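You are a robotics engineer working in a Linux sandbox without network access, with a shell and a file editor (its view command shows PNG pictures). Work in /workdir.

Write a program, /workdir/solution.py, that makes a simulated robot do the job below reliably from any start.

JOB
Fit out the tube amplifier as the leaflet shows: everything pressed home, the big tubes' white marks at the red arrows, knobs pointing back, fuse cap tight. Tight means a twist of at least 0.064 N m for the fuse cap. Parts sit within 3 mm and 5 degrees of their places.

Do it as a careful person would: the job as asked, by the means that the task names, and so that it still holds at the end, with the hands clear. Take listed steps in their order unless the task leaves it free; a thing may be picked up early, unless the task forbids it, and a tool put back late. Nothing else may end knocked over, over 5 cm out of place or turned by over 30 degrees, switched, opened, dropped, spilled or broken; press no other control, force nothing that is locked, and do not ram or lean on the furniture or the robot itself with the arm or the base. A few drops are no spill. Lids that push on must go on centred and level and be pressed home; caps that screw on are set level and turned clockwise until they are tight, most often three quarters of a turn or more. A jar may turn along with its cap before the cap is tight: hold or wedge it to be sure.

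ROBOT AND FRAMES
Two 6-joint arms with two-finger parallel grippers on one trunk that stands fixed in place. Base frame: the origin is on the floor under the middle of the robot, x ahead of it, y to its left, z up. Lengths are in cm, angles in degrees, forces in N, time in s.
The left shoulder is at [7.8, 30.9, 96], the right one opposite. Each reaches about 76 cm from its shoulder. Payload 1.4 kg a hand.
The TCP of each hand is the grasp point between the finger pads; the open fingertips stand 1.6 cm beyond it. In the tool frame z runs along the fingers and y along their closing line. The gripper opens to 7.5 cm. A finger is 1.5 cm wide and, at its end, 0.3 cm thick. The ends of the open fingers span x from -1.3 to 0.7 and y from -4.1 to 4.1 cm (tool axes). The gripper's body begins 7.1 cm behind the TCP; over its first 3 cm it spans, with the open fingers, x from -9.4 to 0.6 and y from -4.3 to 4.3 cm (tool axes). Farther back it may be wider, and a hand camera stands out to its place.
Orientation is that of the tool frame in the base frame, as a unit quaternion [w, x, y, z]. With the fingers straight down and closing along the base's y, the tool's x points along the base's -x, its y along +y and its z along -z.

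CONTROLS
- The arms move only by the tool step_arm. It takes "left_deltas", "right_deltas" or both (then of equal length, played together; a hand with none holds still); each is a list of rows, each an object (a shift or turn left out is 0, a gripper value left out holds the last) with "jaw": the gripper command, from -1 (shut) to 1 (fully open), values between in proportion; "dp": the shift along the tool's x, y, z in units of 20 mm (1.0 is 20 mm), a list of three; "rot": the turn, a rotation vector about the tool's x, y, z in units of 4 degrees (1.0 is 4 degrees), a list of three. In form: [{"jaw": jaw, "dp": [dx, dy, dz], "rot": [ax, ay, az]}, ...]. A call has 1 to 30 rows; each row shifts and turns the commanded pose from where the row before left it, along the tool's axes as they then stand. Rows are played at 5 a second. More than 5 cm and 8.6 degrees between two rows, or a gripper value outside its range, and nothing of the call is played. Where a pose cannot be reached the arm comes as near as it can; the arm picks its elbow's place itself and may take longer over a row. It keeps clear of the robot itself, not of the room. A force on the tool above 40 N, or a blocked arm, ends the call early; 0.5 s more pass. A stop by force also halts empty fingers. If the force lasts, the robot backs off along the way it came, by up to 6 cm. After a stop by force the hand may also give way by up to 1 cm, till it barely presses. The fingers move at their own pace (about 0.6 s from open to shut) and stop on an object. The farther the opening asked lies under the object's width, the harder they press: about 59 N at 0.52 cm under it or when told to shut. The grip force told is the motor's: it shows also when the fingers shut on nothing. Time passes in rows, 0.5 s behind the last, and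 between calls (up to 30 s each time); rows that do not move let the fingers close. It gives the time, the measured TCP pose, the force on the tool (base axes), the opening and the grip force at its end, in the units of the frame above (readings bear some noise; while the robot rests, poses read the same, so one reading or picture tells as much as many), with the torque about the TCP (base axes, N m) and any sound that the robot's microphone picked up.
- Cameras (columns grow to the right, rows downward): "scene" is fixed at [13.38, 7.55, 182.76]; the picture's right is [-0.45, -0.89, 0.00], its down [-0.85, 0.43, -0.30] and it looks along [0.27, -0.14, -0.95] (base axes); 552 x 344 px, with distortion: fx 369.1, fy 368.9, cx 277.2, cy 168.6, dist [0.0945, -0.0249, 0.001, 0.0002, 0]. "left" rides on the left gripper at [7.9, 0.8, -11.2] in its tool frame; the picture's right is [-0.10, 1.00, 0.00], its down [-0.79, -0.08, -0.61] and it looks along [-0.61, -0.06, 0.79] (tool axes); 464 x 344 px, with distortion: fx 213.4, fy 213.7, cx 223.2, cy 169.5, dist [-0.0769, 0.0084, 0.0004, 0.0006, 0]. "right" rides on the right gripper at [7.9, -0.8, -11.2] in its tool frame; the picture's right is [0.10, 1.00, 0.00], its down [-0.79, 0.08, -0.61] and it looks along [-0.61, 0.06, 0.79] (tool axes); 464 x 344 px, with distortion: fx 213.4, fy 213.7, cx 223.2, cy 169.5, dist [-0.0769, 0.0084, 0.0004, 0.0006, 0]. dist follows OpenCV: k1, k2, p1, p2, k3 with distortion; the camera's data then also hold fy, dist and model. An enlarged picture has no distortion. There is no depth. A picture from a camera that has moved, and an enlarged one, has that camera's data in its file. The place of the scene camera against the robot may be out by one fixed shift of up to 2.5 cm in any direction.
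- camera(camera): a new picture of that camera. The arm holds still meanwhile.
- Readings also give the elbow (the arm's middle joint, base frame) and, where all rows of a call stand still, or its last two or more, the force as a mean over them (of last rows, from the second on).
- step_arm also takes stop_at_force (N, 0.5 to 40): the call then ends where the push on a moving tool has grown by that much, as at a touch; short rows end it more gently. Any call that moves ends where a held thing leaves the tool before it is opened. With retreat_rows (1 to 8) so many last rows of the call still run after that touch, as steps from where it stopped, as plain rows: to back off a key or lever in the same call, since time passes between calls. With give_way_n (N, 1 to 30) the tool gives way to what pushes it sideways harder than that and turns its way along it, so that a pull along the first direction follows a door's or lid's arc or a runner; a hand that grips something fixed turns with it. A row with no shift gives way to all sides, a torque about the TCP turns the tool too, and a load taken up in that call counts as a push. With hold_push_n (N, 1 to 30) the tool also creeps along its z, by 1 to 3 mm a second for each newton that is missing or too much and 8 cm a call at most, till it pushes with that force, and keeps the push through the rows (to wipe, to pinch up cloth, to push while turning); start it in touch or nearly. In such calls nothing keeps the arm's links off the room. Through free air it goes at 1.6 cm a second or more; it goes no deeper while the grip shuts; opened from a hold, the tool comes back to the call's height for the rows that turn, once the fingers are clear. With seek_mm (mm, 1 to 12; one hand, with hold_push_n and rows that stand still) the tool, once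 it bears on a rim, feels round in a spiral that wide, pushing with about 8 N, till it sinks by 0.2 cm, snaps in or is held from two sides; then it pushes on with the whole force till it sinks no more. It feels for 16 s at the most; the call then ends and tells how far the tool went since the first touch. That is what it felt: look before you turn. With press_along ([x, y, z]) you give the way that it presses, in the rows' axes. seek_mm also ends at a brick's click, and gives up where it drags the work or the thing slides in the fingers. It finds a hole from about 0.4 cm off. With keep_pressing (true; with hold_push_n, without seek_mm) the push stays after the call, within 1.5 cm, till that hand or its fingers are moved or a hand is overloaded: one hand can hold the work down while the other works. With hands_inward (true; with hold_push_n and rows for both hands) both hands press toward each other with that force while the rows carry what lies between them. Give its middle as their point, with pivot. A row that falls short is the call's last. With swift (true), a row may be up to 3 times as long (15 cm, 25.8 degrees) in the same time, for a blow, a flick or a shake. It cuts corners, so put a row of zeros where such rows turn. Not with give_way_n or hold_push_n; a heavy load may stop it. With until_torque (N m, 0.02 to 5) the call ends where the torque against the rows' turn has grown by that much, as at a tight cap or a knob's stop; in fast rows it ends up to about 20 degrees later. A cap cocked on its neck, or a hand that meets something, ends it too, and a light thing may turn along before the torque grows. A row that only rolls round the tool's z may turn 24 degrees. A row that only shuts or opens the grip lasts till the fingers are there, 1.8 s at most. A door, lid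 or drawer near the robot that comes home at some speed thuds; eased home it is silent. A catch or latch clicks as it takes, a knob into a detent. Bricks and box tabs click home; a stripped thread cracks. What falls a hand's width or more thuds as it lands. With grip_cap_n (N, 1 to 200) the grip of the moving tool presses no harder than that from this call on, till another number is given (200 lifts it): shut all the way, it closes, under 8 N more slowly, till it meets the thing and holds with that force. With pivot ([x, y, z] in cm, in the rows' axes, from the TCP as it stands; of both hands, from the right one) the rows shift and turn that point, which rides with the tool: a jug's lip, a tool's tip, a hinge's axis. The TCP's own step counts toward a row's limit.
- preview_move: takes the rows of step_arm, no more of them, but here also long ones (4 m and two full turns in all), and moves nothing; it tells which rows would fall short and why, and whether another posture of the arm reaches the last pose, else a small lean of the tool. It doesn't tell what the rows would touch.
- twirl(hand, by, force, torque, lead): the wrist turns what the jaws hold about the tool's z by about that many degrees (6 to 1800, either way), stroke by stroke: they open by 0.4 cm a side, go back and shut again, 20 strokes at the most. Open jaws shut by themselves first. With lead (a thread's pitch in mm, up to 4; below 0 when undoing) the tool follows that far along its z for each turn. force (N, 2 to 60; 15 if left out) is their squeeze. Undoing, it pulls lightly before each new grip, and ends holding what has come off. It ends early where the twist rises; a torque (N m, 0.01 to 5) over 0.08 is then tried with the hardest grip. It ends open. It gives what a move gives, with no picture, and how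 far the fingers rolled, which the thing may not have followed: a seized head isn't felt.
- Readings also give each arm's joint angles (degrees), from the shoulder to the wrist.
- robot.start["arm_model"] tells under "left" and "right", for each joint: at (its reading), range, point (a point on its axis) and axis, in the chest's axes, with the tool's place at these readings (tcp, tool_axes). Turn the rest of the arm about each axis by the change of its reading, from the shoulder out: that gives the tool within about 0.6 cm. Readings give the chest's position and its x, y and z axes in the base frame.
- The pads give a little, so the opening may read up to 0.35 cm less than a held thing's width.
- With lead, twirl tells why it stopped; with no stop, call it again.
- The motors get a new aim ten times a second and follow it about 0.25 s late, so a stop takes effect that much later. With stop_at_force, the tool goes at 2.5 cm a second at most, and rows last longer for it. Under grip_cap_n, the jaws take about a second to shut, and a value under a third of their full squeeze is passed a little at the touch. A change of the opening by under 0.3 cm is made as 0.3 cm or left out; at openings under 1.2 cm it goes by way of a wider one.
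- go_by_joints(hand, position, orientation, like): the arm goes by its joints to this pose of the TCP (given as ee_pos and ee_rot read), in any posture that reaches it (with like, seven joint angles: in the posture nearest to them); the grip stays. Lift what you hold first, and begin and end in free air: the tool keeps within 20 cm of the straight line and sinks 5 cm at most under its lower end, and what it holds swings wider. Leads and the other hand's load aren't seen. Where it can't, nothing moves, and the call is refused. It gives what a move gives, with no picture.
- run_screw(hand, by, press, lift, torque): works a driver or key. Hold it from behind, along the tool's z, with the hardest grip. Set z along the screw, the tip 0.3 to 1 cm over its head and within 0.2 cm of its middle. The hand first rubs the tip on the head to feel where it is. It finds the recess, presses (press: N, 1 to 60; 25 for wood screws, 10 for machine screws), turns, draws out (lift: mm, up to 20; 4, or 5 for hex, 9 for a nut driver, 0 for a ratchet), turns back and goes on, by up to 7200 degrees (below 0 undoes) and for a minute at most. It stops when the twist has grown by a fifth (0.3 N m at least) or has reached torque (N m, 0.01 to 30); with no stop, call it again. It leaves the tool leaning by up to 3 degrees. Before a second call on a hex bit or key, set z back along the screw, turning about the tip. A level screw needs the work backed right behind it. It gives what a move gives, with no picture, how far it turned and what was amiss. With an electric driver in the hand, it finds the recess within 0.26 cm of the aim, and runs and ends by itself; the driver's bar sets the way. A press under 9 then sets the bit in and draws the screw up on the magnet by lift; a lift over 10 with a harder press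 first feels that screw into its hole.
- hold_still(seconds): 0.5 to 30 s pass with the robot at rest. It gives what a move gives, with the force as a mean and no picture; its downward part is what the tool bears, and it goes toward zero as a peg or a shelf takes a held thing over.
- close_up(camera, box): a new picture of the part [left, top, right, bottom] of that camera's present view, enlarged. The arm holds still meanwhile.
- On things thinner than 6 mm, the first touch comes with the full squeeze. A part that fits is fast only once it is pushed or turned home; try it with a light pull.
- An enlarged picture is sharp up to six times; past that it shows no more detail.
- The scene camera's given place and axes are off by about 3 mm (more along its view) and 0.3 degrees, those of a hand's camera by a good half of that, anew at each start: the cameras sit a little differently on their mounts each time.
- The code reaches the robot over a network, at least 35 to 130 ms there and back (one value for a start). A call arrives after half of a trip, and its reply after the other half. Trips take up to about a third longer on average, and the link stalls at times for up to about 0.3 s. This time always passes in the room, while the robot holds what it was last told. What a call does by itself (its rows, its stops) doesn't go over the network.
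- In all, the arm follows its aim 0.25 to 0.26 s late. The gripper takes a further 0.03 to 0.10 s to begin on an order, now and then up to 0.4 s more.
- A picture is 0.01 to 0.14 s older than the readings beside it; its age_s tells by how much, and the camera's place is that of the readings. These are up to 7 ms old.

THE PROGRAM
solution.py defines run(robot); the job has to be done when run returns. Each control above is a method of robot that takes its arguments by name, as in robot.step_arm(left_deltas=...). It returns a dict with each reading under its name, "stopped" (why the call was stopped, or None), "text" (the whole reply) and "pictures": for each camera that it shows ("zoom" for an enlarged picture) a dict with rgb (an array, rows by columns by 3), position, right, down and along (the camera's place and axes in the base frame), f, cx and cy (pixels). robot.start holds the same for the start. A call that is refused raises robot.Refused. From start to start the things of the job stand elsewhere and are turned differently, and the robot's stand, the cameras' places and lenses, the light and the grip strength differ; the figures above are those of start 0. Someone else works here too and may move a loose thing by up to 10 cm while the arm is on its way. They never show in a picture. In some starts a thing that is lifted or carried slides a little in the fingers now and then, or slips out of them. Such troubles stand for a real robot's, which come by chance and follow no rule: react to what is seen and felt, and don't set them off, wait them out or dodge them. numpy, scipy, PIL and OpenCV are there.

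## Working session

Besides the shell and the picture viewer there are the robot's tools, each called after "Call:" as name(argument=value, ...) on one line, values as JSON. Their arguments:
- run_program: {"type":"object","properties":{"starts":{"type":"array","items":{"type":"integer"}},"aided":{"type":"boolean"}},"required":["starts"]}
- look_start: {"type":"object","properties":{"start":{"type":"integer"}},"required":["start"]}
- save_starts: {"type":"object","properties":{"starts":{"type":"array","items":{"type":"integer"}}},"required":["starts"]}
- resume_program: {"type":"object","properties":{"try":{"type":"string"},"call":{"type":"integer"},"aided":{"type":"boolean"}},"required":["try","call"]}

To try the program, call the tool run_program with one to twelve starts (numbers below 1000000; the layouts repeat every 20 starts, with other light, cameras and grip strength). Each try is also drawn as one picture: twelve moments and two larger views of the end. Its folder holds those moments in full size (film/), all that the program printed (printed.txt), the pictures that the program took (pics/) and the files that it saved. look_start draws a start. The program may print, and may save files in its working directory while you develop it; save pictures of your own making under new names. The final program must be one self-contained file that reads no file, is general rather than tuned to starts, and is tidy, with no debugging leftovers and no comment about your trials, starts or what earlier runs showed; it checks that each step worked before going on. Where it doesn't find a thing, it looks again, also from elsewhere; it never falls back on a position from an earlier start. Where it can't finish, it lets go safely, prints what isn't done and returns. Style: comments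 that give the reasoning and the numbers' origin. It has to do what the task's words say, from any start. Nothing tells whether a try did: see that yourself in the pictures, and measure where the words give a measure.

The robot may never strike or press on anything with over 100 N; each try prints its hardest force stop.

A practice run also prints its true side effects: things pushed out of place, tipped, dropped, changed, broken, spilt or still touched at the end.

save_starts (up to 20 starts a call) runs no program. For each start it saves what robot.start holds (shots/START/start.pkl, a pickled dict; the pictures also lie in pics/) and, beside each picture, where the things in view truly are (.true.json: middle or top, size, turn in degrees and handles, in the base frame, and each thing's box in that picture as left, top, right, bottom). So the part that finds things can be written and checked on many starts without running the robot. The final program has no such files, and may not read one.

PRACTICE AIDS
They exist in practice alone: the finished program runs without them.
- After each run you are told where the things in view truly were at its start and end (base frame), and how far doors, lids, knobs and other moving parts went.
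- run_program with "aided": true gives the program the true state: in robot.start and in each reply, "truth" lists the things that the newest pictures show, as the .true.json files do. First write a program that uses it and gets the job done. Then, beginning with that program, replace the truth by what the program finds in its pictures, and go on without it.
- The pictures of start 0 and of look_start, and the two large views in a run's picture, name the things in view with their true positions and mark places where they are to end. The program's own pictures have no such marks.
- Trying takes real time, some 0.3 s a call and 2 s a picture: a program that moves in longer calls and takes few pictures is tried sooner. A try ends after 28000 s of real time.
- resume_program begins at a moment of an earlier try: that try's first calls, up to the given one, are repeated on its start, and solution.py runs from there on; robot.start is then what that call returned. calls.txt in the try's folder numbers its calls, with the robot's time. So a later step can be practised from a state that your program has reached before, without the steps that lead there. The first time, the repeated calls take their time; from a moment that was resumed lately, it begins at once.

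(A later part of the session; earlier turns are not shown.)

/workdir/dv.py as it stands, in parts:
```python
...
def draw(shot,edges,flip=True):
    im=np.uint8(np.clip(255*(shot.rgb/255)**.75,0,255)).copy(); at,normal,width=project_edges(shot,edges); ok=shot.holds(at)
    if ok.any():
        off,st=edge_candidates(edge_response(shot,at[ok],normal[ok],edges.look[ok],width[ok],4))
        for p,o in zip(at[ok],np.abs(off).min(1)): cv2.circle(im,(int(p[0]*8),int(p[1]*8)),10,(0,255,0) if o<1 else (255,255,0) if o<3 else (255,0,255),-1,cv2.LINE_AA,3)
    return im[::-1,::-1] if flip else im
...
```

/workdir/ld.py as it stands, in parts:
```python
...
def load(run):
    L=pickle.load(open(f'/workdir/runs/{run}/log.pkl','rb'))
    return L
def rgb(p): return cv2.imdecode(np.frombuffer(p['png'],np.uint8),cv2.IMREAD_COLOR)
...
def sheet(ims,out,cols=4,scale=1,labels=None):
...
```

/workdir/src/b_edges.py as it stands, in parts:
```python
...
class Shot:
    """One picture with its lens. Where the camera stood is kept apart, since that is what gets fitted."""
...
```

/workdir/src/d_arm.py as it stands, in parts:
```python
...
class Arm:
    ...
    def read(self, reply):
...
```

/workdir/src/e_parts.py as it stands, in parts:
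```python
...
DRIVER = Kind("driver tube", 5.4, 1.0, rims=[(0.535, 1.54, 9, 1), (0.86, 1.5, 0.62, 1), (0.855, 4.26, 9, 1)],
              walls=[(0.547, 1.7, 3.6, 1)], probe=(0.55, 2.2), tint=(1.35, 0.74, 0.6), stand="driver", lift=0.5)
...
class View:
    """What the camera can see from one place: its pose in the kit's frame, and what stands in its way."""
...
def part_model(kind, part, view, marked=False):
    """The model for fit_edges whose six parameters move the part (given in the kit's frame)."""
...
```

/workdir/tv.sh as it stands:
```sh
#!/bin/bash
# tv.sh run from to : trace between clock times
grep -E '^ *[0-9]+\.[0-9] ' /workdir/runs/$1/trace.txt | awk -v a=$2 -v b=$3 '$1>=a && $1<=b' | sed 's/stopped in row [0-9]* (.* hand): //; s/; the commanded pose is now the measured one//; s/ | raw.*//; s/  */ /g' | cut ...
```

Call:
run_program(starts=[32,132,114,118,145,26,28,36,37,38], aided=true)

```text
start 32: the program ran to its end; ended at 1115 s after 727 calls; force stops 0; side effects: none; picture: runs/031_start32/film.png
truly, at the start (base frame, cm): rectifier tube middle [53.0, 30.0, 79.6], turned -55.0 degrees; output tube middle [45.5, 22.5, 80.7], turned -140.0 degrees; output tube middle [45.5, 30.0, 80.7], turned -70.0 degrees; driver tube middle [59.5, -21.5, 78.6], turned -90.0 degrees; driver tube middle [59.5, -26.7, 78.6], turned -90.0 degrees; driver tube middle [59.5, -31.9, 78.6], turned -90.0 degrees; tube shield middle [52.0, -21.1, 78.4], turned -90.0 degrees; tube shield middle [52.0, -26.7, 78.4], turned -90.0 degrees; tube shield middle [52.0, -32.3, 78.4], turned -90.0 degrees; fuse cap middle [60.0, 24.0, 76.6], turned -90.0 degrees; pointer knob middle [43.7, -12.8, 76.4], turned -65.0 degrees; pointer knob middle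 [43.7, -18.6, 76.4], turned -130.0 degrees; pointer knob middle [43.7, -24.4, 76.4], turned -25.0 degrees; pointer knob middle [43.7, -30.2, 76.4], turned -105.0 degrees
truly, at the end (base frame, cm): rectifier tube middle [58.1, 13.0, 84.5], turned -90.0 degrees; output tube middle [58.0, 6.5, 85.6], turned -90.0 degrees; output tube middle [58.0, 0.0, 85.6], turned -90.0 degrees; tube shield middle [58.0, -12.5, 83.4], turned -90.0 degrees; tube shield middle [58.0, -6.5, 83.4], turned -89.0 degrees; tube shield middle [64.0, -12.5, 83.4], turned -89.0 degrees; fuse cap middle [51.5, 13.0, 83.0], turned -89.0 degrees; pointer knob middle [51.4, 4.5, 81.7], turned -89.0 degrees; pointer knob middle [51.4, -1.0, 81.7], turned -90.0 degrees; pointer knob middle [51.4, -12.0, 81.7], turned -90.0 degrees; pointer knob middle [51.4, -6.5, 81.7], turned -90.0 degrees
All parts are home and the fuse cap is tight.

start 132: the program ran to its end; ended at 1171 s after 783 calls; force stops 0; side effects: none; picture: runs/031_start132/film.png
truly, at the start (base frame, cm): cartridge fuse middle [53.5, 21.5, 77.0], turned -90.0 degrees; rectifier tube middle [53.0, 30.0, 79.6], turned -55.0 degrees; output tube middle [45.5, 22.5, 80.7], turned -140.0 degrees; output tube middle [45.5, 30.0, 80.7], turned -70.0 degrees; driver tube middle [59.5, -21.5, 78.6], turned -90.0 degrees; driver tube middle [59.5, -26.7, 78.6], turned -90.0 degrees; driver tube middle [59.5, -31.9, 78.6], turned -90.0 degrees; tube shield middle [52.0, -21.1, 78.4], turned -90.0 degrees; tube shield middle [52.0, -26.7, 78.4], turned -90.0 degrees; tube shield middle [52.0, -32.3, 78.4], turned -90.0 degrees; fuse cap middle [60.0, 24.0, 76.6], turned -90.0 degrees; pointer knob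 middle [43.7, -12.8, 76.4], turned -65.0 degrees; pointer knob middle [43.7, -18.6, 76.4], turned -130.0 degrees; pointer knob middle [43.7, -24.4, 76.4], turned -25.0 degrees; pointer knob middle [43.7, -30.2, 76.4], turned -105.0 degrees
truly, at the end (base frame, cm): rectifier tube middle [58.1, 13.0, 84.5], turned -90.0 degrees; output tube middle [58.1, 6.5, 85.6], turned -91.0 degrees; output tube middle [58.1, 0.0, 85.6], turned -90.0 degrees; tube shield middle [58.1, -12.5, 83.4], turned -90.0 degrees; tube shield middle [58.1, -6.5, 83.4], turned -94.0 degrees; tube shield middle [64.1, -12.5, 83.4], turned -88.0 degrees; fuse cap middle [51.5, 13.0, 83.0], turned -90.0 degrees; pointer knob middle [51.5, -1.0, 81.7], turned -91.0 degrees; pointer knob middle [51.5, 4.5, 81.7], turned -90.0 degrees; pointer knob middle [51.5, -6.5, 81.7], turned -91.0 degrees; pointer knob middle [51.5, -12.0, 81.7], turned -90.0 degrees
All parts are home and the fuse cap is tight.

start 114: the program ran to its end; ended at 1146 s after 757 calls; force stops 0; side effects: none; picture: runs/031_start114/film.png
truly, at the start (base frame, cm): rectifier tube middle [53.0, 30.0, 79.6], turned -55.0 degrees; output tube middle [45.5, 22.5, 80.7], turned -140.0 degrees; output tube middle [45.5, 30.0, 80.7], turned -70.0 degrees; driver tube middle [59.5, -21.5, 78.6], turned -90.0 degrees; driver tube middle [59.5, -26.7, 78.6], turned -90.0 degrees; driver tube middle [59.5, -31.9, 78.6], turned -90.0 degrees; tube shield middle [52.0, -21.1, 78.4], turned -90.0 degrees; tube shield middle [52.0, -26.7, 78.4], turned -90.0 degrees; tube shield middle [52.0, -32.3, 78.4], turned -90.0 degrees; fuse cap middle [60.0, 24.0, 76.6], turned -90.0 degrees; pointer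 knob middle [43.7, -12.8, 76.4], turned -65.0 degrees; pointer knob middle [43.7, -18.6, 76.4], turned -130.0 degrees; pointer knob middle [43.7, -24.4, 76.4], turned -25.0 degrees
truly, at the end (base frame, cm): rectifier tube middle [58.1, 13.0, 84.5], turned -90.0 degrees; output tube middle [58.1, 6.5, 85.6], turned -91.0 degrees; output tube middle [58.1, 0.0, 85.6], turned -90.0 degrees; tube shield middle [58.1, -12.5, 83.4], turned -90.0 degrees; tube shield middle [58.1, -6.5, 83.4], turned -89.0 degrees; tube shield middle [64.1, -12.5, 83.4], turned -90.0 degrees; fuse cap middle [51.5, 13.0, 83.0], turned -89.0 degrees; pointer knob middle [51.5, 4.5, 81.7], turned -89.0 degrees; pointer knob middle [51.5, -6.5, 81.7], turned -90.0 degrees; pointer knob middle [51.5, -12.0, 81.7], turned -90.0 degrees; pointer knob middle [51.5, -1.0, 81.7], turned -91.0 degrees
All parts are home and the fuse cap is tight.

start 118: the program ran to its end; ended at 854 s after 888 calls; force stops 1, the hardest at 43 N; side effects: none; picture: runs/031_start118/film.png
truly, at the start (base frame, cm): rectifier tube middle [53.0, 30.0, 79.6], turned -55.0 degrees; output tube middle [45.5, 22.5, 80.7], turned -140.0 degrees; output tube middle [45.5, 30.0, 80.7], turned -70.0 degrees; driver tube middle [59.5, -21.5, 78.6], turned -90.0 degrees; driver tube middle [59.5, -26.7, 78.6], turned -90.0 degrees; driver tube middle [59.5, -31.9, 78.6], turned -90.0 degrees; tube shield middle [52.0, -21.1, 78.4], turned -90.0 degrees; tube shield middle [52.0, -26.7, 78.4], turned -90.0 degrees; tube shield middle [52.0, -32.3, 78.4], turned -90.0 degrees; fuse cap middle [60.0, 24.0, 76.6], turned -90.0 degrees; pointer knob middle [43.7, -12.8, 76.4], turned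 -65.0 degrees; pointer knob middle [43.7, -18.6, 76.4], turned -130.0 degrees; pointer knob middle [43.7, -24.4, 76.4], turned -25.0 degrees
truly, at the end (base frame, cm): cartridge fuse middle [53.6, 21.5, 77.0], turned -90.0 degrees; rectifier tube middle [58.1, 13.0, 84.5], turned -91.0 degrees; output tube middle [58.1, 6.5, 85.6], turned -91.0 degrees; output tube middle [58.1, 0.0, 85.6], turned -91.0 degrees; driver tube middle [58.1, -6.5, 83.3], turned -89.0 degrees; driver tube middle [54.7, -9.0, 83.1], turned -87.0 degrees; tube shield middle [52.1, -21.1, 78.4], turned -90.0 degrees; tube shield middle [52.1, -26.7, 78.4], turned -90.0 degrees; tube shield middle [52.1, -32.3, 78.4], turned -90.0 degrees; fuse cap middle [60.1, 24.0, 76.6], turned -90.0 degrees; pointer knob middle [43.8, -12.8, 76.4], turned -65.0 degrees; pointer knob middle [43.8, -18.6, 76.4], turned -130.0 degrees; pointer knob middle [43.8, -24.4, 76.4], turned -25.0 degrees; pointer knob middle [43.8, -30.2, 76.4], turned -105.0 degrees
Stopped: no driver tube could be taken to its place. Not fitted: driver tube, shield, shield, shield, fuse, fuse cap, knob, knob, knob, knob.

start 145: the program ran to its end; ended at 1145 s after 773 calls; force stops 0; side effects: none; picture: runs/031_start145/film.png
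truly, at the start (base frame, cm): rectifier tube middle [53.0, 30.0, 79.6], turned -55.0 degrees; output tube middle [45.5, 22.5, 80.7], turned -140.0 degrees; output tube middle [45.5, 30.0, 80.7], turned -70.0 degrees; driver tube middle [59.5, -21.5, 78.6], turned -90.0 degrees; driver tube middle [59.5, -26.7, 78.6], turned -90.0 degrees; driver tube middle [59.5, -31.9, 78.6], turned -90.0 degrees; tube shield middle [52.0, -21.1, 78.4], turned -90.0 degrees; tube shield middle [52.0, -26.7, 78.4], turned -90.0 degrees; tube shield middle [52.0, -32.3, 78.4], turned -90.0 degrees; fuse cap middle [60.0, 24.0, 76.6], turned -90.0 degrees; pointer knob middle [43.7, -12.8, 76.4], turned -65.0 degrees; pointer knob middle [43.7, -18.6, 76.4], turned -130.0 degrees; pointer knob middle [43.7, -24.4, 76.4], turned -25.0 degrees; pointer knob middle [43.7, -30.2, 76.4], turned -105.0 degrees
truly, at the end (base frame, cm): rectifier tube middle [58.1, 13.0, 84.5], turned -89.0 degrees; output tube middle [58.1, 6.5, 85.6], turned -91.0 degrees; output tube middle [58.1, 0.0, 85.6], turned -90.0 degrees; tube shield middle [58.1, -12.5, 83.4], turned -88.0 degrees; tube shield middle [58.1, -6.5, 83.4], turned -90.0 degrees; tube shield middle [64.1, -12.5, 83.4], turned -89.0 degrees; fuse cap middle [51.5, 13.0, 83.0], turned -91.0 degrees; pointer knob middle [51.5, 4.5, 81.7], turned -90.0 degrees; pointer knob middle [51.5, -1.0, 81.7], turned -90.0 degrees; pointer knob middle [51.5, -12.0, 81.7], turned -90.0 degrees; pointer knob middle [51.5, -6.5, 81.7], turned -90.0 degrees
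All parts are home and the fuse cap is tight.

start 26: the program ran to its end; ended at 1121 s after 760 calls; force stops 0; side effects: none; picture: runs/031_start26/film.png
truly, at the start (base frame, cm): rectifier tube middle [53.0, 30.0, 79.6], turned -55.0 degrees; output tube middle [45.5, 22.5, 80.7], turned -140.0 degrees; output tube middle [45.5, 30.0, 80.7], turned -70.0 degrees; driver tube middle [59.5, -21.5, 78.6], turned -90.0 degrees; driver tube middle [59.5, -26.7, 78.6], turned -90.0 degrees; driver tube middle [59.5, -31.9, 78.6], turned -90.0 degrees; tube shield middle [52.0, -21.1, 78.4], turned -90.0 degrees; tube shield middle [52.0, -26.7, 78.4], turned -90.0 degrees; tube shield middle [52.0, -32.3, 78.4], turned -90.0 degrees; fuse cap middle [60.0, 24.0, 76.6], turned -90.0 degrees; pointer knob middle [43.7, -12.8, 76.4], turned -65.0 degrees; pointer knob middle [43.7, -18.6, 76.4], turned -130.0 degrees; pointer knob middle [43.7, -24.4, 76.4], turned -25.0 degrees; pointer knob middle [43.7, -30.2, 76.4], turned -105.0 degrees; amplifier kit board middle [55.0, 0.0, 75.7], turned -90.0 degrees; amplifier chassis middle [58.0, 0.0, 81.2], turned -90.0 degrees
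truly, at the end (base frame, cm): rectifier tube middle [58.1, 13.0, 84.5], turned -90.0 degrees; output tube middle [58.1, 6.5, 85.6], turned -90.0 degrees; output tube middle [58.1, 0.0, 85.6], turned -90.0 degrees; tube shield middle [58.1, -12.5, 83.4], turned -90.0 degrees; tube shield middle [58.1, -6.5, 83.4], turned -89.0 degrees; tube shield middle [64.1, -12.5, 83.4], turned -90.0 degrees; fuse cap middle [51.5, 13.0, 83.0], turned -91.0 degrees; pointer knob middle [51.5, 4.5, 81.7], turned -90.0 degrees; pointer knob middle [51.5, -12.0, 81.7], turned -90.0 degrees; pointer knob middle [51.5, -1.0, 81.7], turned -88.0 degrees; pointer knob middle [51.5, -6.5, 81.7], turned -87.0 degrees
All parts are home and the fuse cap is tight.

start 28: the program ran to its end; ended at 1164 s after 783 calls; force stops 1, the hardest at 57 N; side effects: none; picture: runs/031_start28/film.png
truly, at the start (base frame, cm): rectifier tube middle [53.0, 30.0, 79.6], turned -55.0 degrees; output tube middle [45.5, 22.5, 80.7], turned -140.0 degrees; output tube middle [45.5, 30.0, 80.7], turned -70.0 degrees; driver tube middle [59.5, -21.5, 78.6], turned -90.0 degrees; driver tube middle [59.5, -26.7, 78.6], turned -90.0 degrees; driver tube middle [59.5, -31.9, 78.6], turned -90.0 degrees; tube shield middle [52.0, -21.1, 78.4], turned -90.0 degrees; tube shield middle [52.0, -26.7, 78.4], turned -90.0 degrees; tube shield middle [52.0, -32.3, 78.4], turned -90.0 degrees; fuse cap middle [60.0, 24.0, 76.6], turned -90.0 degrees; pointer knob middle [43.7, -12.8, 76.4], turned -65.0 degrees; pointer knob middle [43.7, -18.6, 76.4], turned -130.0 degrees; pointer knob middle [43.7, -24.4, 76.4], turned -25.0 degrees; pointer knob middle [43.7, -30.2, 76.4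], turned -105.0 degrees
truly, at the end (base frame, cm): rectifier tube middle [58.1, 13.0, 84.5], turned -89.0 degrees; output tube middle [58.1, 6.5, 85.6], turned -90.0 degrees; output tube middle [58.1, 0.0, 85.6], turned -91.0 degrees; tube shield middle [58.1, -12.5, 83.4], turned -90.0 degrees; tube shield middle [58.1, -6.5, 83.4], turned -89.0 degrees; tube shield middle [64.1, -12.5, 83.4], turned -82.0 degrees; fuse cap middle [51.5, 13.0, 83.0], turned -85.0 degrees; pointer knob middle [51.5, 4.5, 81.7], turned -89.0 degrees; pointer knob middle [51.5, -12.0, 81.7], turned -90.0 degrees; pointer knob middle [51.5, -1.0, 81.7], turned -91.0 degrees; pointer knob middle [51.5, -6.5, 81.7], turned -90.0 degrees
All parts are home and the fuse cap is tight.

start 36: the program ran to its end; ended at 1151 s after 792 calls; force stops 0; side effects: none; picture: runs/031_start36/film.png
truly, at the start (base frame, cm): rectifier tube middle [53.0, 30.0, 79.6], turned -55.0 degrees; output tube middle [45.5, 22.5, 80.7], turned -140.0 degrees; output tube middle [45.5, 30.0, 80.7], turned -70.0 degrees; driver tube middle [59.5, -21.5, 78.6], turned -90.0 degrees; driver tube middle [59.5, -26.7, 78.6], turned -90.0 degrees; driver tube middle [59.5, -31.9, 78.6], turned -90.0 degrees; tube shield middle [52.0, -21.1, 78.4], turned -90.0 degrees; tube shield middle [52.0, -26.7, 78.4], turned -90.0 degrees; tube shield middle [52.0, -32.3, 78.4], turned -90.0 degrees; fuse cap middle [60.0, 24.0, 76.6], turned -90.0 degrees; pointer knob middle [43.7, -12.8, 76.4], turned -65.0 degrees; pointer knob middle [43.7, -18.6, 76.4], turned -130.0 degrees; pointer knob middle [43.7, -24.4, 76.4], turned -25.0 degrees; pointer knob middle [43.7, -30.2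, 76.4], turned -105.0 degrees
truly, at the end (base frame, cm): rectifier tube middle [58.1, 13.0, 84.5], turned -89.0 degrees; output tube middle [58.1, 6.5, 85.6], turned -90.0 degrees; output tube middle [58.1, 0.0, 85.6], turned -91.0 degrees; tube shield middle [58.1, -12.5, 83.4], turned -89.0 degrees; tube shield middle [58.1, -6.5, 83.4], turned -92.0 degrees; tube shield middle [64.1, -12.5, 83.4], turned -93.0 degrees; fuse cap middle [51.5, 13.0, 83.0], turned -92.0 degrees; pointer knob middle [51.5, -1.0, 81.7], turned -90.0 degrees; pointer knob middle [51.5, 4.5, 81.7], turned -93.0 degrees; pointer knob middle [51.5, -12.0, 81.7], turned -90.0 degrees; pointer knob middle [51.5, -6.5, 81.7], turned -90.0 degrees
All parts are home and the fuse cap is tight.

start 37: the program ran to its end; ended at 1140 s after 766 calls; force stops 0; side effects: none; picture: runs/031_start37/film.png
truly, at the start (base frame, cm): rectifier tube middle [53.0, 30.0, 79.6], turned -55.0 degrees; output tube middle [45.5, 22.5, 80.7], turned -140.0 degrees; output tube middle [45.5, 30.0, 80.7], turned -70.0 degrees; driver tube middle [59.5, -21.5, 78.6], turned -90.0 degrees; driver tube middle [59.5, -26.7, 78.6], turned -90.0 degrees; driver tube middle [59.5, -31.9, 78.6], turned -90.0 degrees; tube shield middle [52.0, -21.1, 78.4], turned -90.0 degrees; tube shield middle [52.0, -26.7, 78.4], turned -90.0 degrees; tube shield middle [52.0, -32.3, 78.4], turned -90.0 degrees; fuse cap middle [60.0, 24.0, 76.6], turned -90.0 degrees; pointer knob middle [43.7, -12.8, 76.4], turned -65.0 degrees; pointer knob middle [43.7, -18.6, 76.4], turned -130.0 degrees; pointer knob middle [43.7, -24.4, 76.4], turned -25.0 degrees; pointer knob middle [43.7,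 -30.2, 76.4], turned -105.0 degrees
truly, at the end (base frame, cm): rectifier tube middle [58.1, 13.0, 84.5], turned -90.0 degrees; output tube middle [58.1, 6.5, 85.6], turned -91.0 degrees; output tube middle [58.1, 0.0, 85.6], turned -91.0 degrees; tube shield middle [58.1, -12.5, 83.4], turned -89.0 degrees; tube shield middle [58.1, -6.5, 83.4], turned -90.0 degrees; tube shield middle [64.1, -12.5, 83.4], turned -88.0 degrees; fuse cap middle [51.5, 13.0, 83.0], turned -86.0 degrees; pointer knob middle [51.5, -1.0, 81.7], turned -90.0 degrees; pointer knob middle [51.5, -12.0, 81.7], turned -90.0 degrees; pointer knob middle [51.5, 4.5, 81.7], turned -91.0 degrees; pointer knob middle [51.5, -6.5, 81.7], turned -90.0 degrees
All parts are home and the fuse cap is tight.

start 38: the program ran to its end; ended at 1152 s after 753 calls; force stops 0; side effects: none; picture: runs/031_start38/film.png
truly, at the start (base frame, cm): rectifier tube middle [53.0, 30.0, 79.6], turned -55.0 degrees; output tube middle [45.5, 22.5, 80.7], turned -140.0 degrees; output tube middle [45.5, 30.0, 80.7], turned -70.0 degrees; driver tube middle [59.5, -21.5, 78.6], turned -90.0 degrees; driver tube middle [59.5, -26.7, 78.6], turned -90.0 degrees; driver tube middle [59.5, -31.9, 78.6], turned -90.0 degrees; tube shield middle [52.0, -21.1, 78.4], turned -90.0 degrees; tube shield middle [52.0, -26.7, 78.4], turned -90.0 degrees; tube shield middle [52.0, -32.3, 78.4], turned -90.0 degrees; fuse cap middle [60.0, 24.0, 76.6], turned -90.0 degrees; pointer knob middle [43.7, -12.8, 76.4], turned -65.0 degrees; pointer knob middle [43.7, -18.6, 76.4], turned -130.0 degrees; pointer knob middle [43.7, -24.4, 76.4], turned -25.0 degrees; pointer knob middle [43.7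, -30.2, 76.4], turned -105.0 degrees
truly, at the end (base frame, cm): rectifier tube middle [58.1, 13.0, 84.5], turned -90.0 degrees; output tube middle [58.1, 6.5, 85.6], turned -91.0 degrees; output tube middle [58.1, 0.0, 85.6], turned -91.0 degrees; tube shield middle [58.1, -12.5, 83.4], turned -90.0 degrees; tube shield middle [58.1, -6.5, 83.4], turned -90.0 degrees; tube shield middle [64.1, -12.5, 83.4], turned -90.0 degrees; fuse cap middle [51.5, 13.0, 83.0], turned -89.0 degrees; pointer knob middle [51.5, -1.0, 81.7], turned -90.0 degrees; pointer knob middle [51.5, 4.5, 81.7], turned -90.0 degrees; pointer knob middle [51.5, -12.0, 81.7], turned -89.0 degrees; pointer knob middle [51.5, -6.5, 81.7], turned -90.0 degrees
All parts are home and the fuse cap is tight.
```

```bash
cd /workdir; grep -n "=====\|TROUBLE\|!!\|RECOVER\|SLID" runs/031_start118/trace.txt | cut -c1-150 | head -70
```

```text
1:  14.5 ===== output tube (0.0, 0.0) call 8
56: 122.8 !! 113 None snap 26
64: 135.8 ===== output tube (0.0, 6.5) call 125
78: 189.1 !! 162 None snap 20
85: 199.6 ===== rectifier tube (0.0, 13.0) call 172
98: 243.9 !! 207 None snap 20
105: 254.1 ===== driver tube (6.0, -12.5) call 217
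117: 320.1 !! 249 None snap 26
124: 333.0 ===== driver tube (0.0, -6.5) call 260
131: 375.2 watch sh 0.91/30 [0.78, 0.88] SLID [40.4, 5.6] - [-0.14 -6.76 -1.55] y0.0 t3.2 err [-0.14 -0.14 -2.8 ] tyaw -85.0 tilt 2 | raw [ 0.07  0.06
135: 395.4 !! 294 stopped in row 5 (right hand): the force on the tool passed its limit at 43 N (the readings are from after the stop); the commanded 
143: 410.5 TROUBLE check the driver tube isn't in its place
144: 410.5 RECOVER
145: 415.7 ===== driver tube (0.0, -6.5) call 313
200: 509.3 !! 418 None snap 20
207: 518.8 ===== driver tube (0.0, -12.5) call 427
250: 569.4 TROUBLE fit no driver tube could be taken to its place
251: 569.4 RECOVER
252: 575.5 ===== driver tube (0.0, -12.5) call 504
295: 624.0 TROUBLE fit no driver tube could be taken to its place
296: 624.0 RECOVER
297: 630.2 ===== driver tube (0.0, -12.5) call 580
340: 679.4 TROUBLE fit no driver tube could be taken to its place
341: 679.4 RECOVER
342: 685.7 ===== driver tube (0.0, -12.5) call 657
385: 734.5 TROUBLE fit no driver tube could be taken to its place
386: 734.5 RECOVER
387: 740.8 ===== driver tube (0.0, -12.5) call 734
430: 789.3 TROUBLE fit no driver tube could be taken to its place
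431: 789.3 RECOVER
432: 795.5 ===== driver tube (0.0, -12.5) call 811
474: 844.1 TROUBLE fit no driver tube could be taken to its place
475: 844.1 RECOVER
```

```bash
cd /workdir && for r in 32 132 114 145 26 28 36 37 38; do echo == $r; grep "TROUBLE\|RECOVER\|SLID\|!! [0-9]* [^N]" runs/031_start$r/trace.txt | cut -c1-190 | head -8; done
```

```text
== 32
== 132
 318.6 watch sh 0.72/43  SLID [9.6, 1.5] - [-0.63 -7.06  3.36] y0.1 t13.1 err [ 0.17  0.15 -0.05] tyaw -92.0 tilt 2 | raw [-0.02 -0.01  0.01 -0.03  0.11 -0.04]
 324.4 watch sh 0.92/55  SLID [11.9, 1.5] - [ 0.51 -6.49  1.48] y-0.1 t13.1 err [ 0.12  0.06 -0.13] tyaw -91.0 tilt 11 | raw [ 0.    0.    0.    0.01 -0.09  0.06]
== 114
== 145
== 26
1003.0 TROUBLE take the fingers didn't close squarely on the knob
1003.0 RECOVER
== 28
 465.0 !! 351 stopped in row 5 (right hand): the force on the tool passed its limit at 57 N (the readings are from after the stop); the commanded pose is now the measured one snap 26
== 36
== 37
== 38
```

```bash
cd /workdir && sed -n 124,145p runs/031_start118/trace.txt | cut -c1-260; echo; W=230 ./tv.sh 031_start132 300 345; echo; W=200 ./tv.sh 031_start28 440 480; cat sh.py
```

```text
 333.0 ===== driver tube (0.0, -6.5) call 260
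 333.0 choose ('[  1.61 -31.86  -4.46] y0.0 t0.5', 'right', (40, 45, np.float64(0.03391808247337772)))
 344.7 inspect driver tube True sh 0.92/55 [4.1] - [  1.46 -31.85  -4.47] y-0.0 t0.2 err [-0.05  0.05 -0.01] tyaw -90.0 tilt 0
 344.7 inspect driver tube True sh 0.93/56 [2.9] - [  1.45 -26.65  -4.47] y-0.1 t0.4 err [-0.06  0.03 -0.01] tyaw -90.0 tilt 0
 350.3 inspect driver tube True sh 0.83/50 [2.8] - [  1.49 -31.82  -4.49] y0.0 t0.5 err [-0.03  0.07 -0.03] tyaw -90.0 tilt 0
 360.7 taken 1.91 inside [2.4  0.04 2.51]
 368.6 watch sh 0.87/52   [2.5] - [ 0.08 -6.81  4.13] y0.2 t1.8 err [-0.09 -0.06 -0.01] tyaw -85.0 tilt 1 | raw [-0.09 -0.08  0.06  0.61 -0.65  0.06]
 375.2 watch sh 0.91/30 [0.78, 0.88] SLID [40.4, 5.6] - [-0.14 -6.76 -1.55] y0.0 t3.2 err [-0.14 -0.14 -2.8 ] tyaw -85.0 tilt 2 | raw [ 0.07  0.06 -0.09 -0.4   0.42 -0.03]
 380.3 land [-0.1  -0.1   0.16] F [-0.9  0.1  0. ]
 383.0  aim [-3.58 -1.53 -2.77] F [-1.8 -0.1  2. ]
 384.5  aim [-3.59 -1.55 -2.83] F [-2.4 -0.4  4.9]
 395.4 !! 294 stopped in row 5 (right hand): the force on the tool passed its limit at 43 N (the readings are from after the stop); the commanded pose is now the measured one None 
 395.4  aim [-2.22 -0.08 -2.74] F [-0.8 -1.6  2.8]
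 397.9 bore [-2.14 -0.13 -2.67] F [-2.3 -1.   1.4]
 397.9 pressed False slip [-0.06  0.04  0.06]
 399.6  aim [-2.14 -0.18 -2.65] F [-1.5 -0.9  0.7]
 403.3 inspect driver tube False sh 0.57/12 [] - [ 0.   -6.5  -2.65] y1.7 t0.0 err [ 2.    0.6  -2.69] tyaw -86.0 tilt 0
 405.8 inspect driver tube False sh 0.38/6 [] - [ 0.   -6.5  -2.65] y1.7 t0.0 err [ 2.    0.6  -2.69] tyaw -86.0 tilt 0
 410.5 inspect driver tube False sh 0.35/6 [] - [ 0.   -6.5  -2.65] y1.7 t0.0 err [ 2.    0.6  -2.69] tyaw -86.0 tilt 0
 410.5 TROUBLE check the driver tube isn't in its place
 410.5 RECOVER
 415.7 ===== driver tube (0.0, -6.5) call 313

 302.2 inspect driver tube True sh 0.92/54 [4.6, 2.0] - [ 1.6 -26.38 -4.53] y0.3 t1.7 err [ 0.02 0.3 -0.07] tyaw -90.0 tilt 0
 312.5 taken 1.92 inside [2.36 0.04 2.43]
 318.6 watch sh 0.72/43 SLID [9.6, 1.5] - [-0.63 -7.06 3.36] y0.1 t13.1 err [ 0.17 0.15 -0.05] tyaw -92.0 tilt 2
 324.4 watch sh 0.92/55 SLID [11.9, 1.5] - [ 0.51 -6.49 1.48] y-0.1 t13.1 err [ 0.12 0.06 -0.13] tyaw -91.0 tilt 11
 329.1 land [0.1 0.06 0.69] F [-1.8 -1.1 0.1]
 330.4 aim [0.07 0.06 0.21] F [-1.9 -0.5 3.7]
 333.0 aim [0.03 0.09 0.11] F [0.1 0.4 8.2]
 334.4 aim [0.02 0.08 0.09] F [-0.4 0.3 8.5]
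 336.6 !! 267 None snap 20
 338.2 aim [0.16 0.28 0.11] F [-4.9 -2.2 8.6]
 340.6 bore [0.15 0.28 0.19] F [-1.3 -1.7 1.7]
 340.6 pressed True slip [-0.04 0.11 0.07]
 342.2 aim [0.17 0.29 0.23] F [2. 1. 2.1]

 445.5 look True sh 0.84/44 inn [-0.11 -0.01 -0.33 -0.18 0.44 0.07]
 445.5 watch sh 0.95/94 [1.3] - [ 5.39 -12.88 6.72] y-0.1 t3.0 err [-0.16 -0.04 -0.43] tyaw -90.0 tilt 1
 450.9 look False sh 0.73/37 inn [ 0. 0. 0. -0. -0. -0.]
 450.9 watch sh 0.93/92 [1.2] - [ 6.26 -12.52 6.24] y-0.2 t0.6 err [-0.07 -0.13 -0.4 ] tyaw -90.0 tilt 2
 455.6 land [ 0.04 -0.05 4.78] F [-1.8 -1.3 0.4]
 460.0 aim [0.36 0.07 2.27] F [-7.3 -1.5 14.3]
 461.4 aim [0.37 0.08 2.22] F [-6.6 -2.3 15.2]
 465.0 !! 351 the force on the tool passed its limit at 57 N (the readings are from after the stop) snap 26
 466.6 aim [ 0.21 -0.06 -0.66] F [-1.7 -0.4 1.8]
 466.6 bore [ 0.21 -0.06 -0.66] F [-1.7 -0.4 1.8]
 466.6 pressed True slip [ 0.02 0.01 -0.13]
 468.2 aim [ 0.22 -0.06 -0.66] F [-0.9 -0.8 1.2]
 471.6 inspect shield True sh 0.91/86 [0.2] - [ 6.04 -12.51 -0.01] y-0.3 t0.3 err [ 0.05 -0.01 -0.05] tyaw -82.0 tilt 0
 471.6 ===== shield (0.0, -6.5) call 358
 471.6 choose ('[ -6.07 -26.66 -4.94] y0.0 t0.0', 'right', (60, 45, np.float64(0.0019536624464294395)))
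"""sh.py run tag:clock ... : draws the notes' close-ups with the model at the noted pose"""
exec(open('dv.py').read())
KN={k.name:k for k in KINDS.values()}
run=sys.argv[1]; L=load(run); cur=[]; ims=[]; lab=[]
for n,k,o in L[1:]:
    if n in('camera','close_up'):
        p=list(o['pictures'].values())[0]; cur.append(p)
    if n=='note':
        if any(k['tag']==a.split(':')[0] and abs(k['clock']-float(a.split(':')[1]))<.06 for a in sys.argv[4:]):
            for p in cur[-2:]:
                s=Shot(dict(p,rgb=rgb(p))); cv=covered_for(run,k)
                if k['tag']=='look': e=kit_model(k['camera'],k['posts'],cv)(np.zeros(9),None)[0]
                else: e=part_model(KN[k['kind']],k['pose'],View(k['camera'],k['posts'],cv if k['tag']=='inspect' else None),True)(np.zeros(6),None)[0]
                ims.append(draw(s,e)); lab.append('%s %.1f'%(k['tag'],k['clock']))
        cur=[]
sheet(ims,'v/a.png',int(sys.argv[2]),float(sys.argv[3]),lab)
```

```bash
cd /workdir && python3 sh.py 031_start118 4 0.9 look:375.2 watch:375.2 && cp v/a.png v/b.png && python3 sh.py 031_start28 4 0.9 look:445.5 look:450.9 && python3 -c "
import cv2,numpy as np
a,b=cv2.imread('v/b.png'),cv2.imread('v/a.png'); cv2.imwrite('v/a.png',np.vstack([a,b]))"; cat t31.py; W=200 ./tv.sh 031_start28 405 446
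```

```text
import sys,pickle,numpy as np,cv2,glob,time
from ld import *
exec(''.join(open(f).read() for f in sorted(glob.glob('src/[a-z]_*.py'))))
KN={k.name:k for k in FITTINGS}; rng=np.random.default_rng(0); np.set_printoptions(precision=2,suppress=True)
res={}; t0=time.time(); cnt=0
for run in sys.argv[1:]:
    L=load(run); mid=None; first=True
    for n,k,r in L:
        if n=='close_up' and k['box']==MIDDLE: mid=r['pictures']['zoom']
        if n=='note' and k['tag']=='inspect': first=True
        if n=='note' and k['tag']=='watch' and (first or run.endswith('26')):
            first=False; kind=KN[k['kind']]; shot=Shot(dict(mid,rgb=rgb(mid))); view=View(k['camera'],k['posts']); T=k['pose']; tool=k['tool']
            if run.endswith('26'):
                print(k['clock'],gap(slid_pose(kind,T,tool,shot,view),T)*[1,1,1,57,57,57]); continue
            for j in range(3):
                drop=0 if j==0 else rng.uniform(.3,2.2 if kind.length>4 else 1.0); sw=0 if j==0 else rng.normal(0,6)
                S=tool@pose(turn([0,np.radians(sw),0]))@inverse(tool)@T; g=lifted(S,drop); g[:3,3]+=tool[:3,0]*rng.normal(0,.15)*(j>0)
                f=slid_pose(kind,g,tool,shot,view); e=gap(f,T); cnt+=1
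                res.setdefault((kind.name,j>0),[]).append(np.linalg.norm(e[:3]))
for k,v in sorted(res.items()): v=np.array(v); print(k,len(v),'median %.2f'%np.median(v),'bad',np.round(v[v>.35],1))
print((time.time()-t0)/max(cnt,1))
 428.9 inspect shield True sh 0.92/119 [1.5] - [ -6.09 -32.28 -4.93] y0.0 t0.1 err [-0.1 0.02 0.03] tyaw -90.0 tilt 0
 428.9 inspect shield True sh 0.86/110 [1.0] - [ -6.07 -26.66 -4.94] y0.0 t0.0 err [-0.07 0.04 0.02] tyaw -90.0 tilt 0
 433.9 look True sh 0.69/100 inn [-0.05 -0.01 -0.02 0.04 0.09 -0.01]
 433.9 inspect shield True sh 0.95/84 [1.8] - [ -6.09 -32.27 -4.95] y0.0 t0.2 err [-0.08 0.03 0.01] tyaw -90.0 tilt 0
 438.4 taken 2.44 inside [ 2.94 -0.05 3.1 ]
 445.5 look True sh 0.84/44 inn [-0.11 -0.01 -0.33 -0.18 0.44 0.07]
 445.5 watch sh 0.95/94 [1.3] - [ 5.39 -12.88 6.72] y-0.1 t3.0 err [-0.16 -0.04 -0.43] tyaw -90.0 tilt 1Traceback (most recent call last):
  File "/workdir/sh.py", line 11, in <module>
    s=Shot(dict(p,rgb=rgb(p))); cv=covered_for(run,k)
                                   ~~~~~~~~~~~^^^^^^^
  File "<string>", line 47, in covered_for
  File "<string>", line 44, in arm_for
TypeError: Arm.__init__() takes 3 positional arguments but 4 were given
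```

View /workdir/v/a.png

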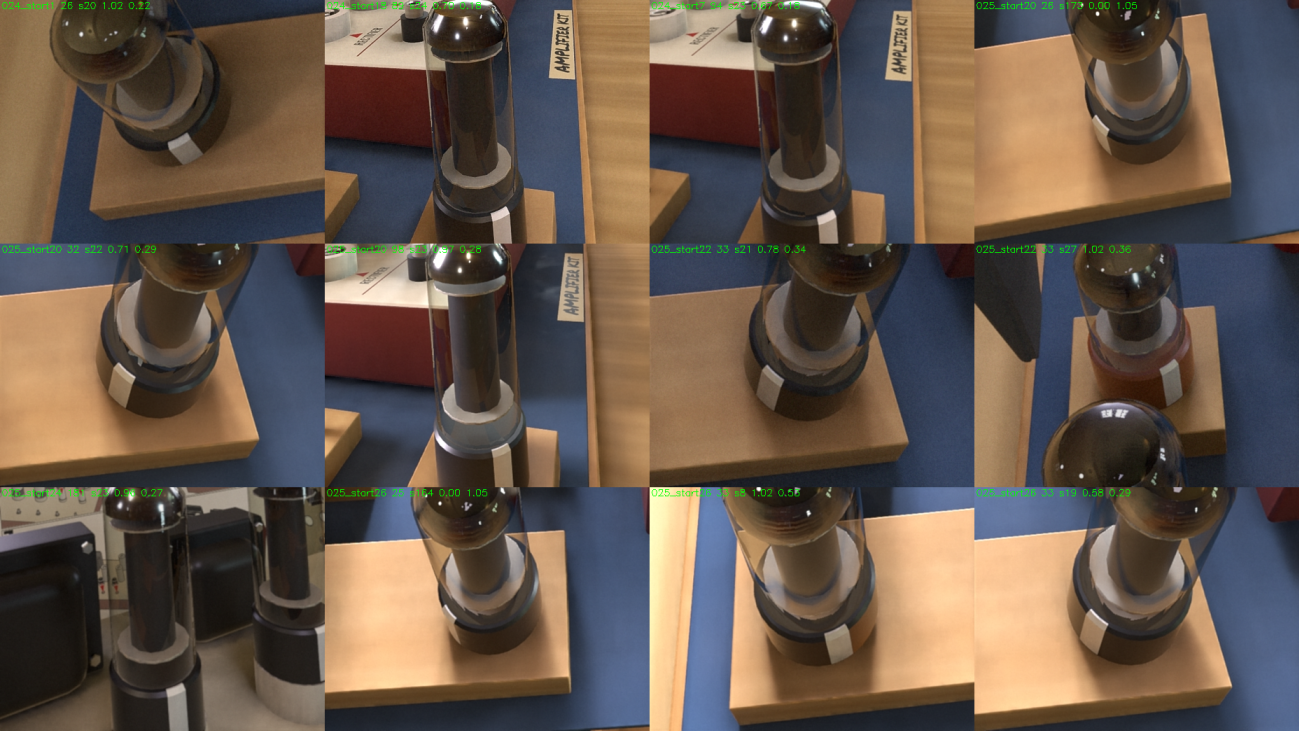

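```bash
cd /workdir && grep -n "Arm(" dv.py && sed -i -E 's/Arm\(([A-Za-z]+),([a-z]+),[^)]*\)\)?/Arm(\1,\2)/' dv.py && sed -n 38,50p dv.py
```

```text
44:        _A[run,side]=Arm(r,side,pose(None,KIT0))
class _R: pass
_A={}
def arm_for(run,side):
    if (run,side) not in _A:
        r=_R(); r.start=load(run)[0][2]
        for p in r.start['pictures'].values(): p['rgb']=rgb(p)
        _A[run,side]=Arm(r,side)
    return _A[run,side]
def covered_for(run,v):
    a=arm_for(run,v['side'])
    def f(seen): a.opening=v['opening']; return a.covered(seen)
    return f
def draw(shot,edges,flip=True):
```

```bash
cd /workdir && python3 sh.py 031_start118 4 0.9 look:375.2 watch:375.2 && cp v/a.png v/b.png && python3 sh.py 031_start28 4 0.9 look:445.5 look:450.9 && python3 -c "
import cv2,numpy as np
a,b=cv2.imread('v/b.png'),cv2.imread('v/a.png'); cv2.imwrite('v/a.png',np.vstack([a,b]))"
```

```text
(no output)
```

View /workdir/v/a.png

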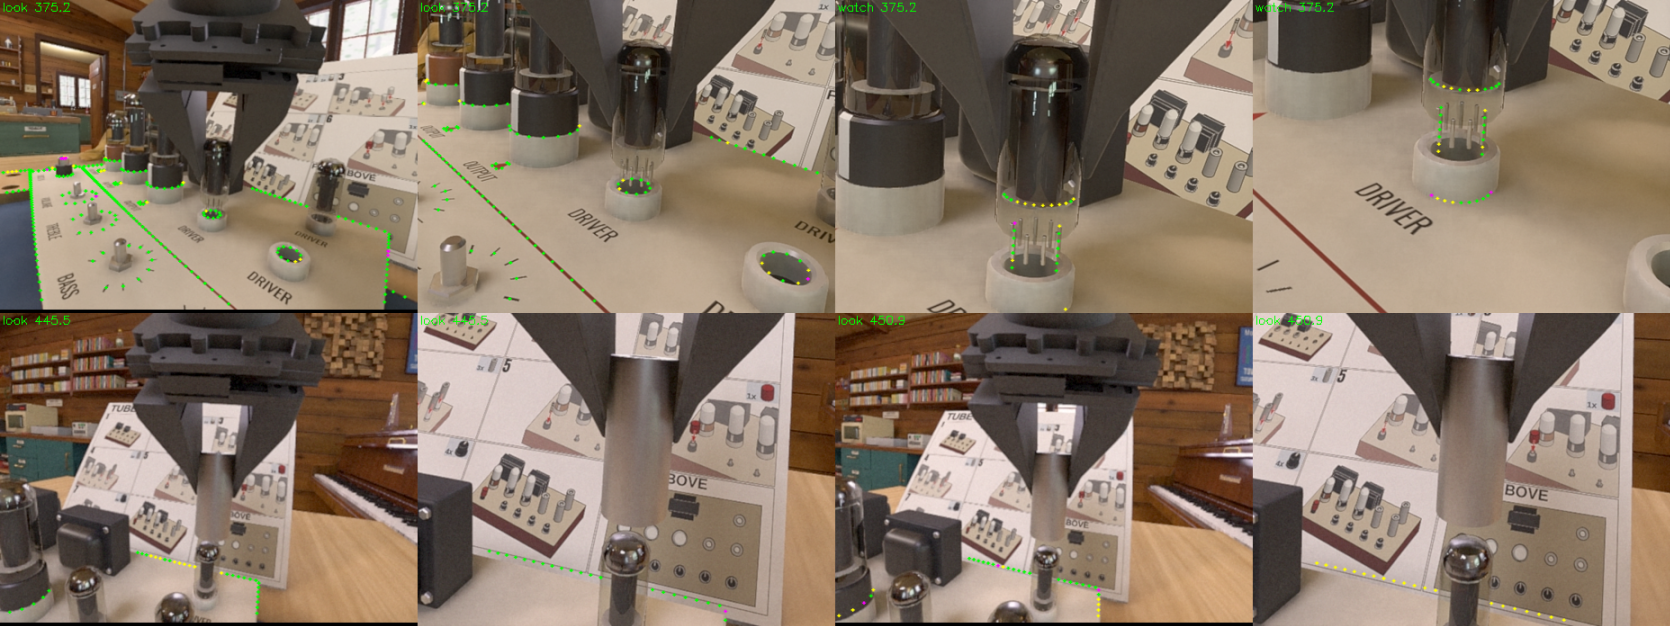

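```bash
cd /workdir && W=200 ./tv.sh 031_start132 275 303; python3 - <<'E'
import subprocess,cv2,numpy as np
from ld import *
L=load('031_start132'); ims=[]
exec(open('dv.py').read())
for j,(n,k,o) in enumerate(L):
    if n=='note' and k['tag'] in('inspect','watch') and 290<k['clock']<325 and k['kind']=='driver tube':
        p=L[j-1][2]['pictures']['zoom']; s=Shot(dict(p,rgb=rgb(p)))
        e=part_model(DRIVER,k['pose'],View(k['camera'],k['posts']),True)(np.zeros(6),None)[0]
        ims.append((draw(s,e)[:,90:-90],'%s %.1f'%(k['tag'],k['clock'])))
sheet([i for i,_ in ims],'v/a.png',len(ims),1.15,[l for _,l in ims])
E
```

```text
 275.0 aim [-0.22 -0.14 0.1 ] F [1.6 1. 8. ]
 277.2 !! 228 None snap 20
 278.8 aim [0.16 0.03 0.12] F [-2.4 -1.7 7.5]
 281.2 bore [0.15 0.04 0.19] F [-1.1 -0.1 0.7]
 281.2 pressed True slip [-0.02 0.08 -0.03]
 282.9 aim [0.2 0.04 0.22] F [1.6 0.1 2.8]
 286.5 RESYNC [ 0.23 0.9 -4.49 3.23 0.33 0.14]
 286.5 inspect driver tube True sh 0.77/46 [0.9] - [ 6.21 -12.45 0.13] y0.3 t0.9 err [ 0.25 0.06 -0.11] tyaw -90.0 tilt 0
 286.5 ===== driver tube (0.0, -6.5) call 237
 286.5 choose ('[ 1.49 -26.64 -4.43] y0.3 t1.1', 'right', (10, 45, np.float64(0.2510843282787975)))
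 297.2 inspect driver tube True sh 0.83/50 [3.0] - [ 1.5 -26.58 -4.47] y0.3 t0.8 err [-0.04 0.12 -0.01] tyaw -90.0 tilt 0
 297.2 inspect driver tube True sh 0.82/49 [3.3] - [ 1.47 -21.41 -4.45] y-1.6 t1.0 err [-0.07 0.06 0.01] tyaw -90.0 tilt 0
 302.2 inspect driver tube True sh 0.92/54 [4.6, 2.0] - [ 1.6 -26.38 -4.53] y0.3 t1.7 err [ 0.02 0.3 -0.07] tyaw -90.0 tilt 0
```

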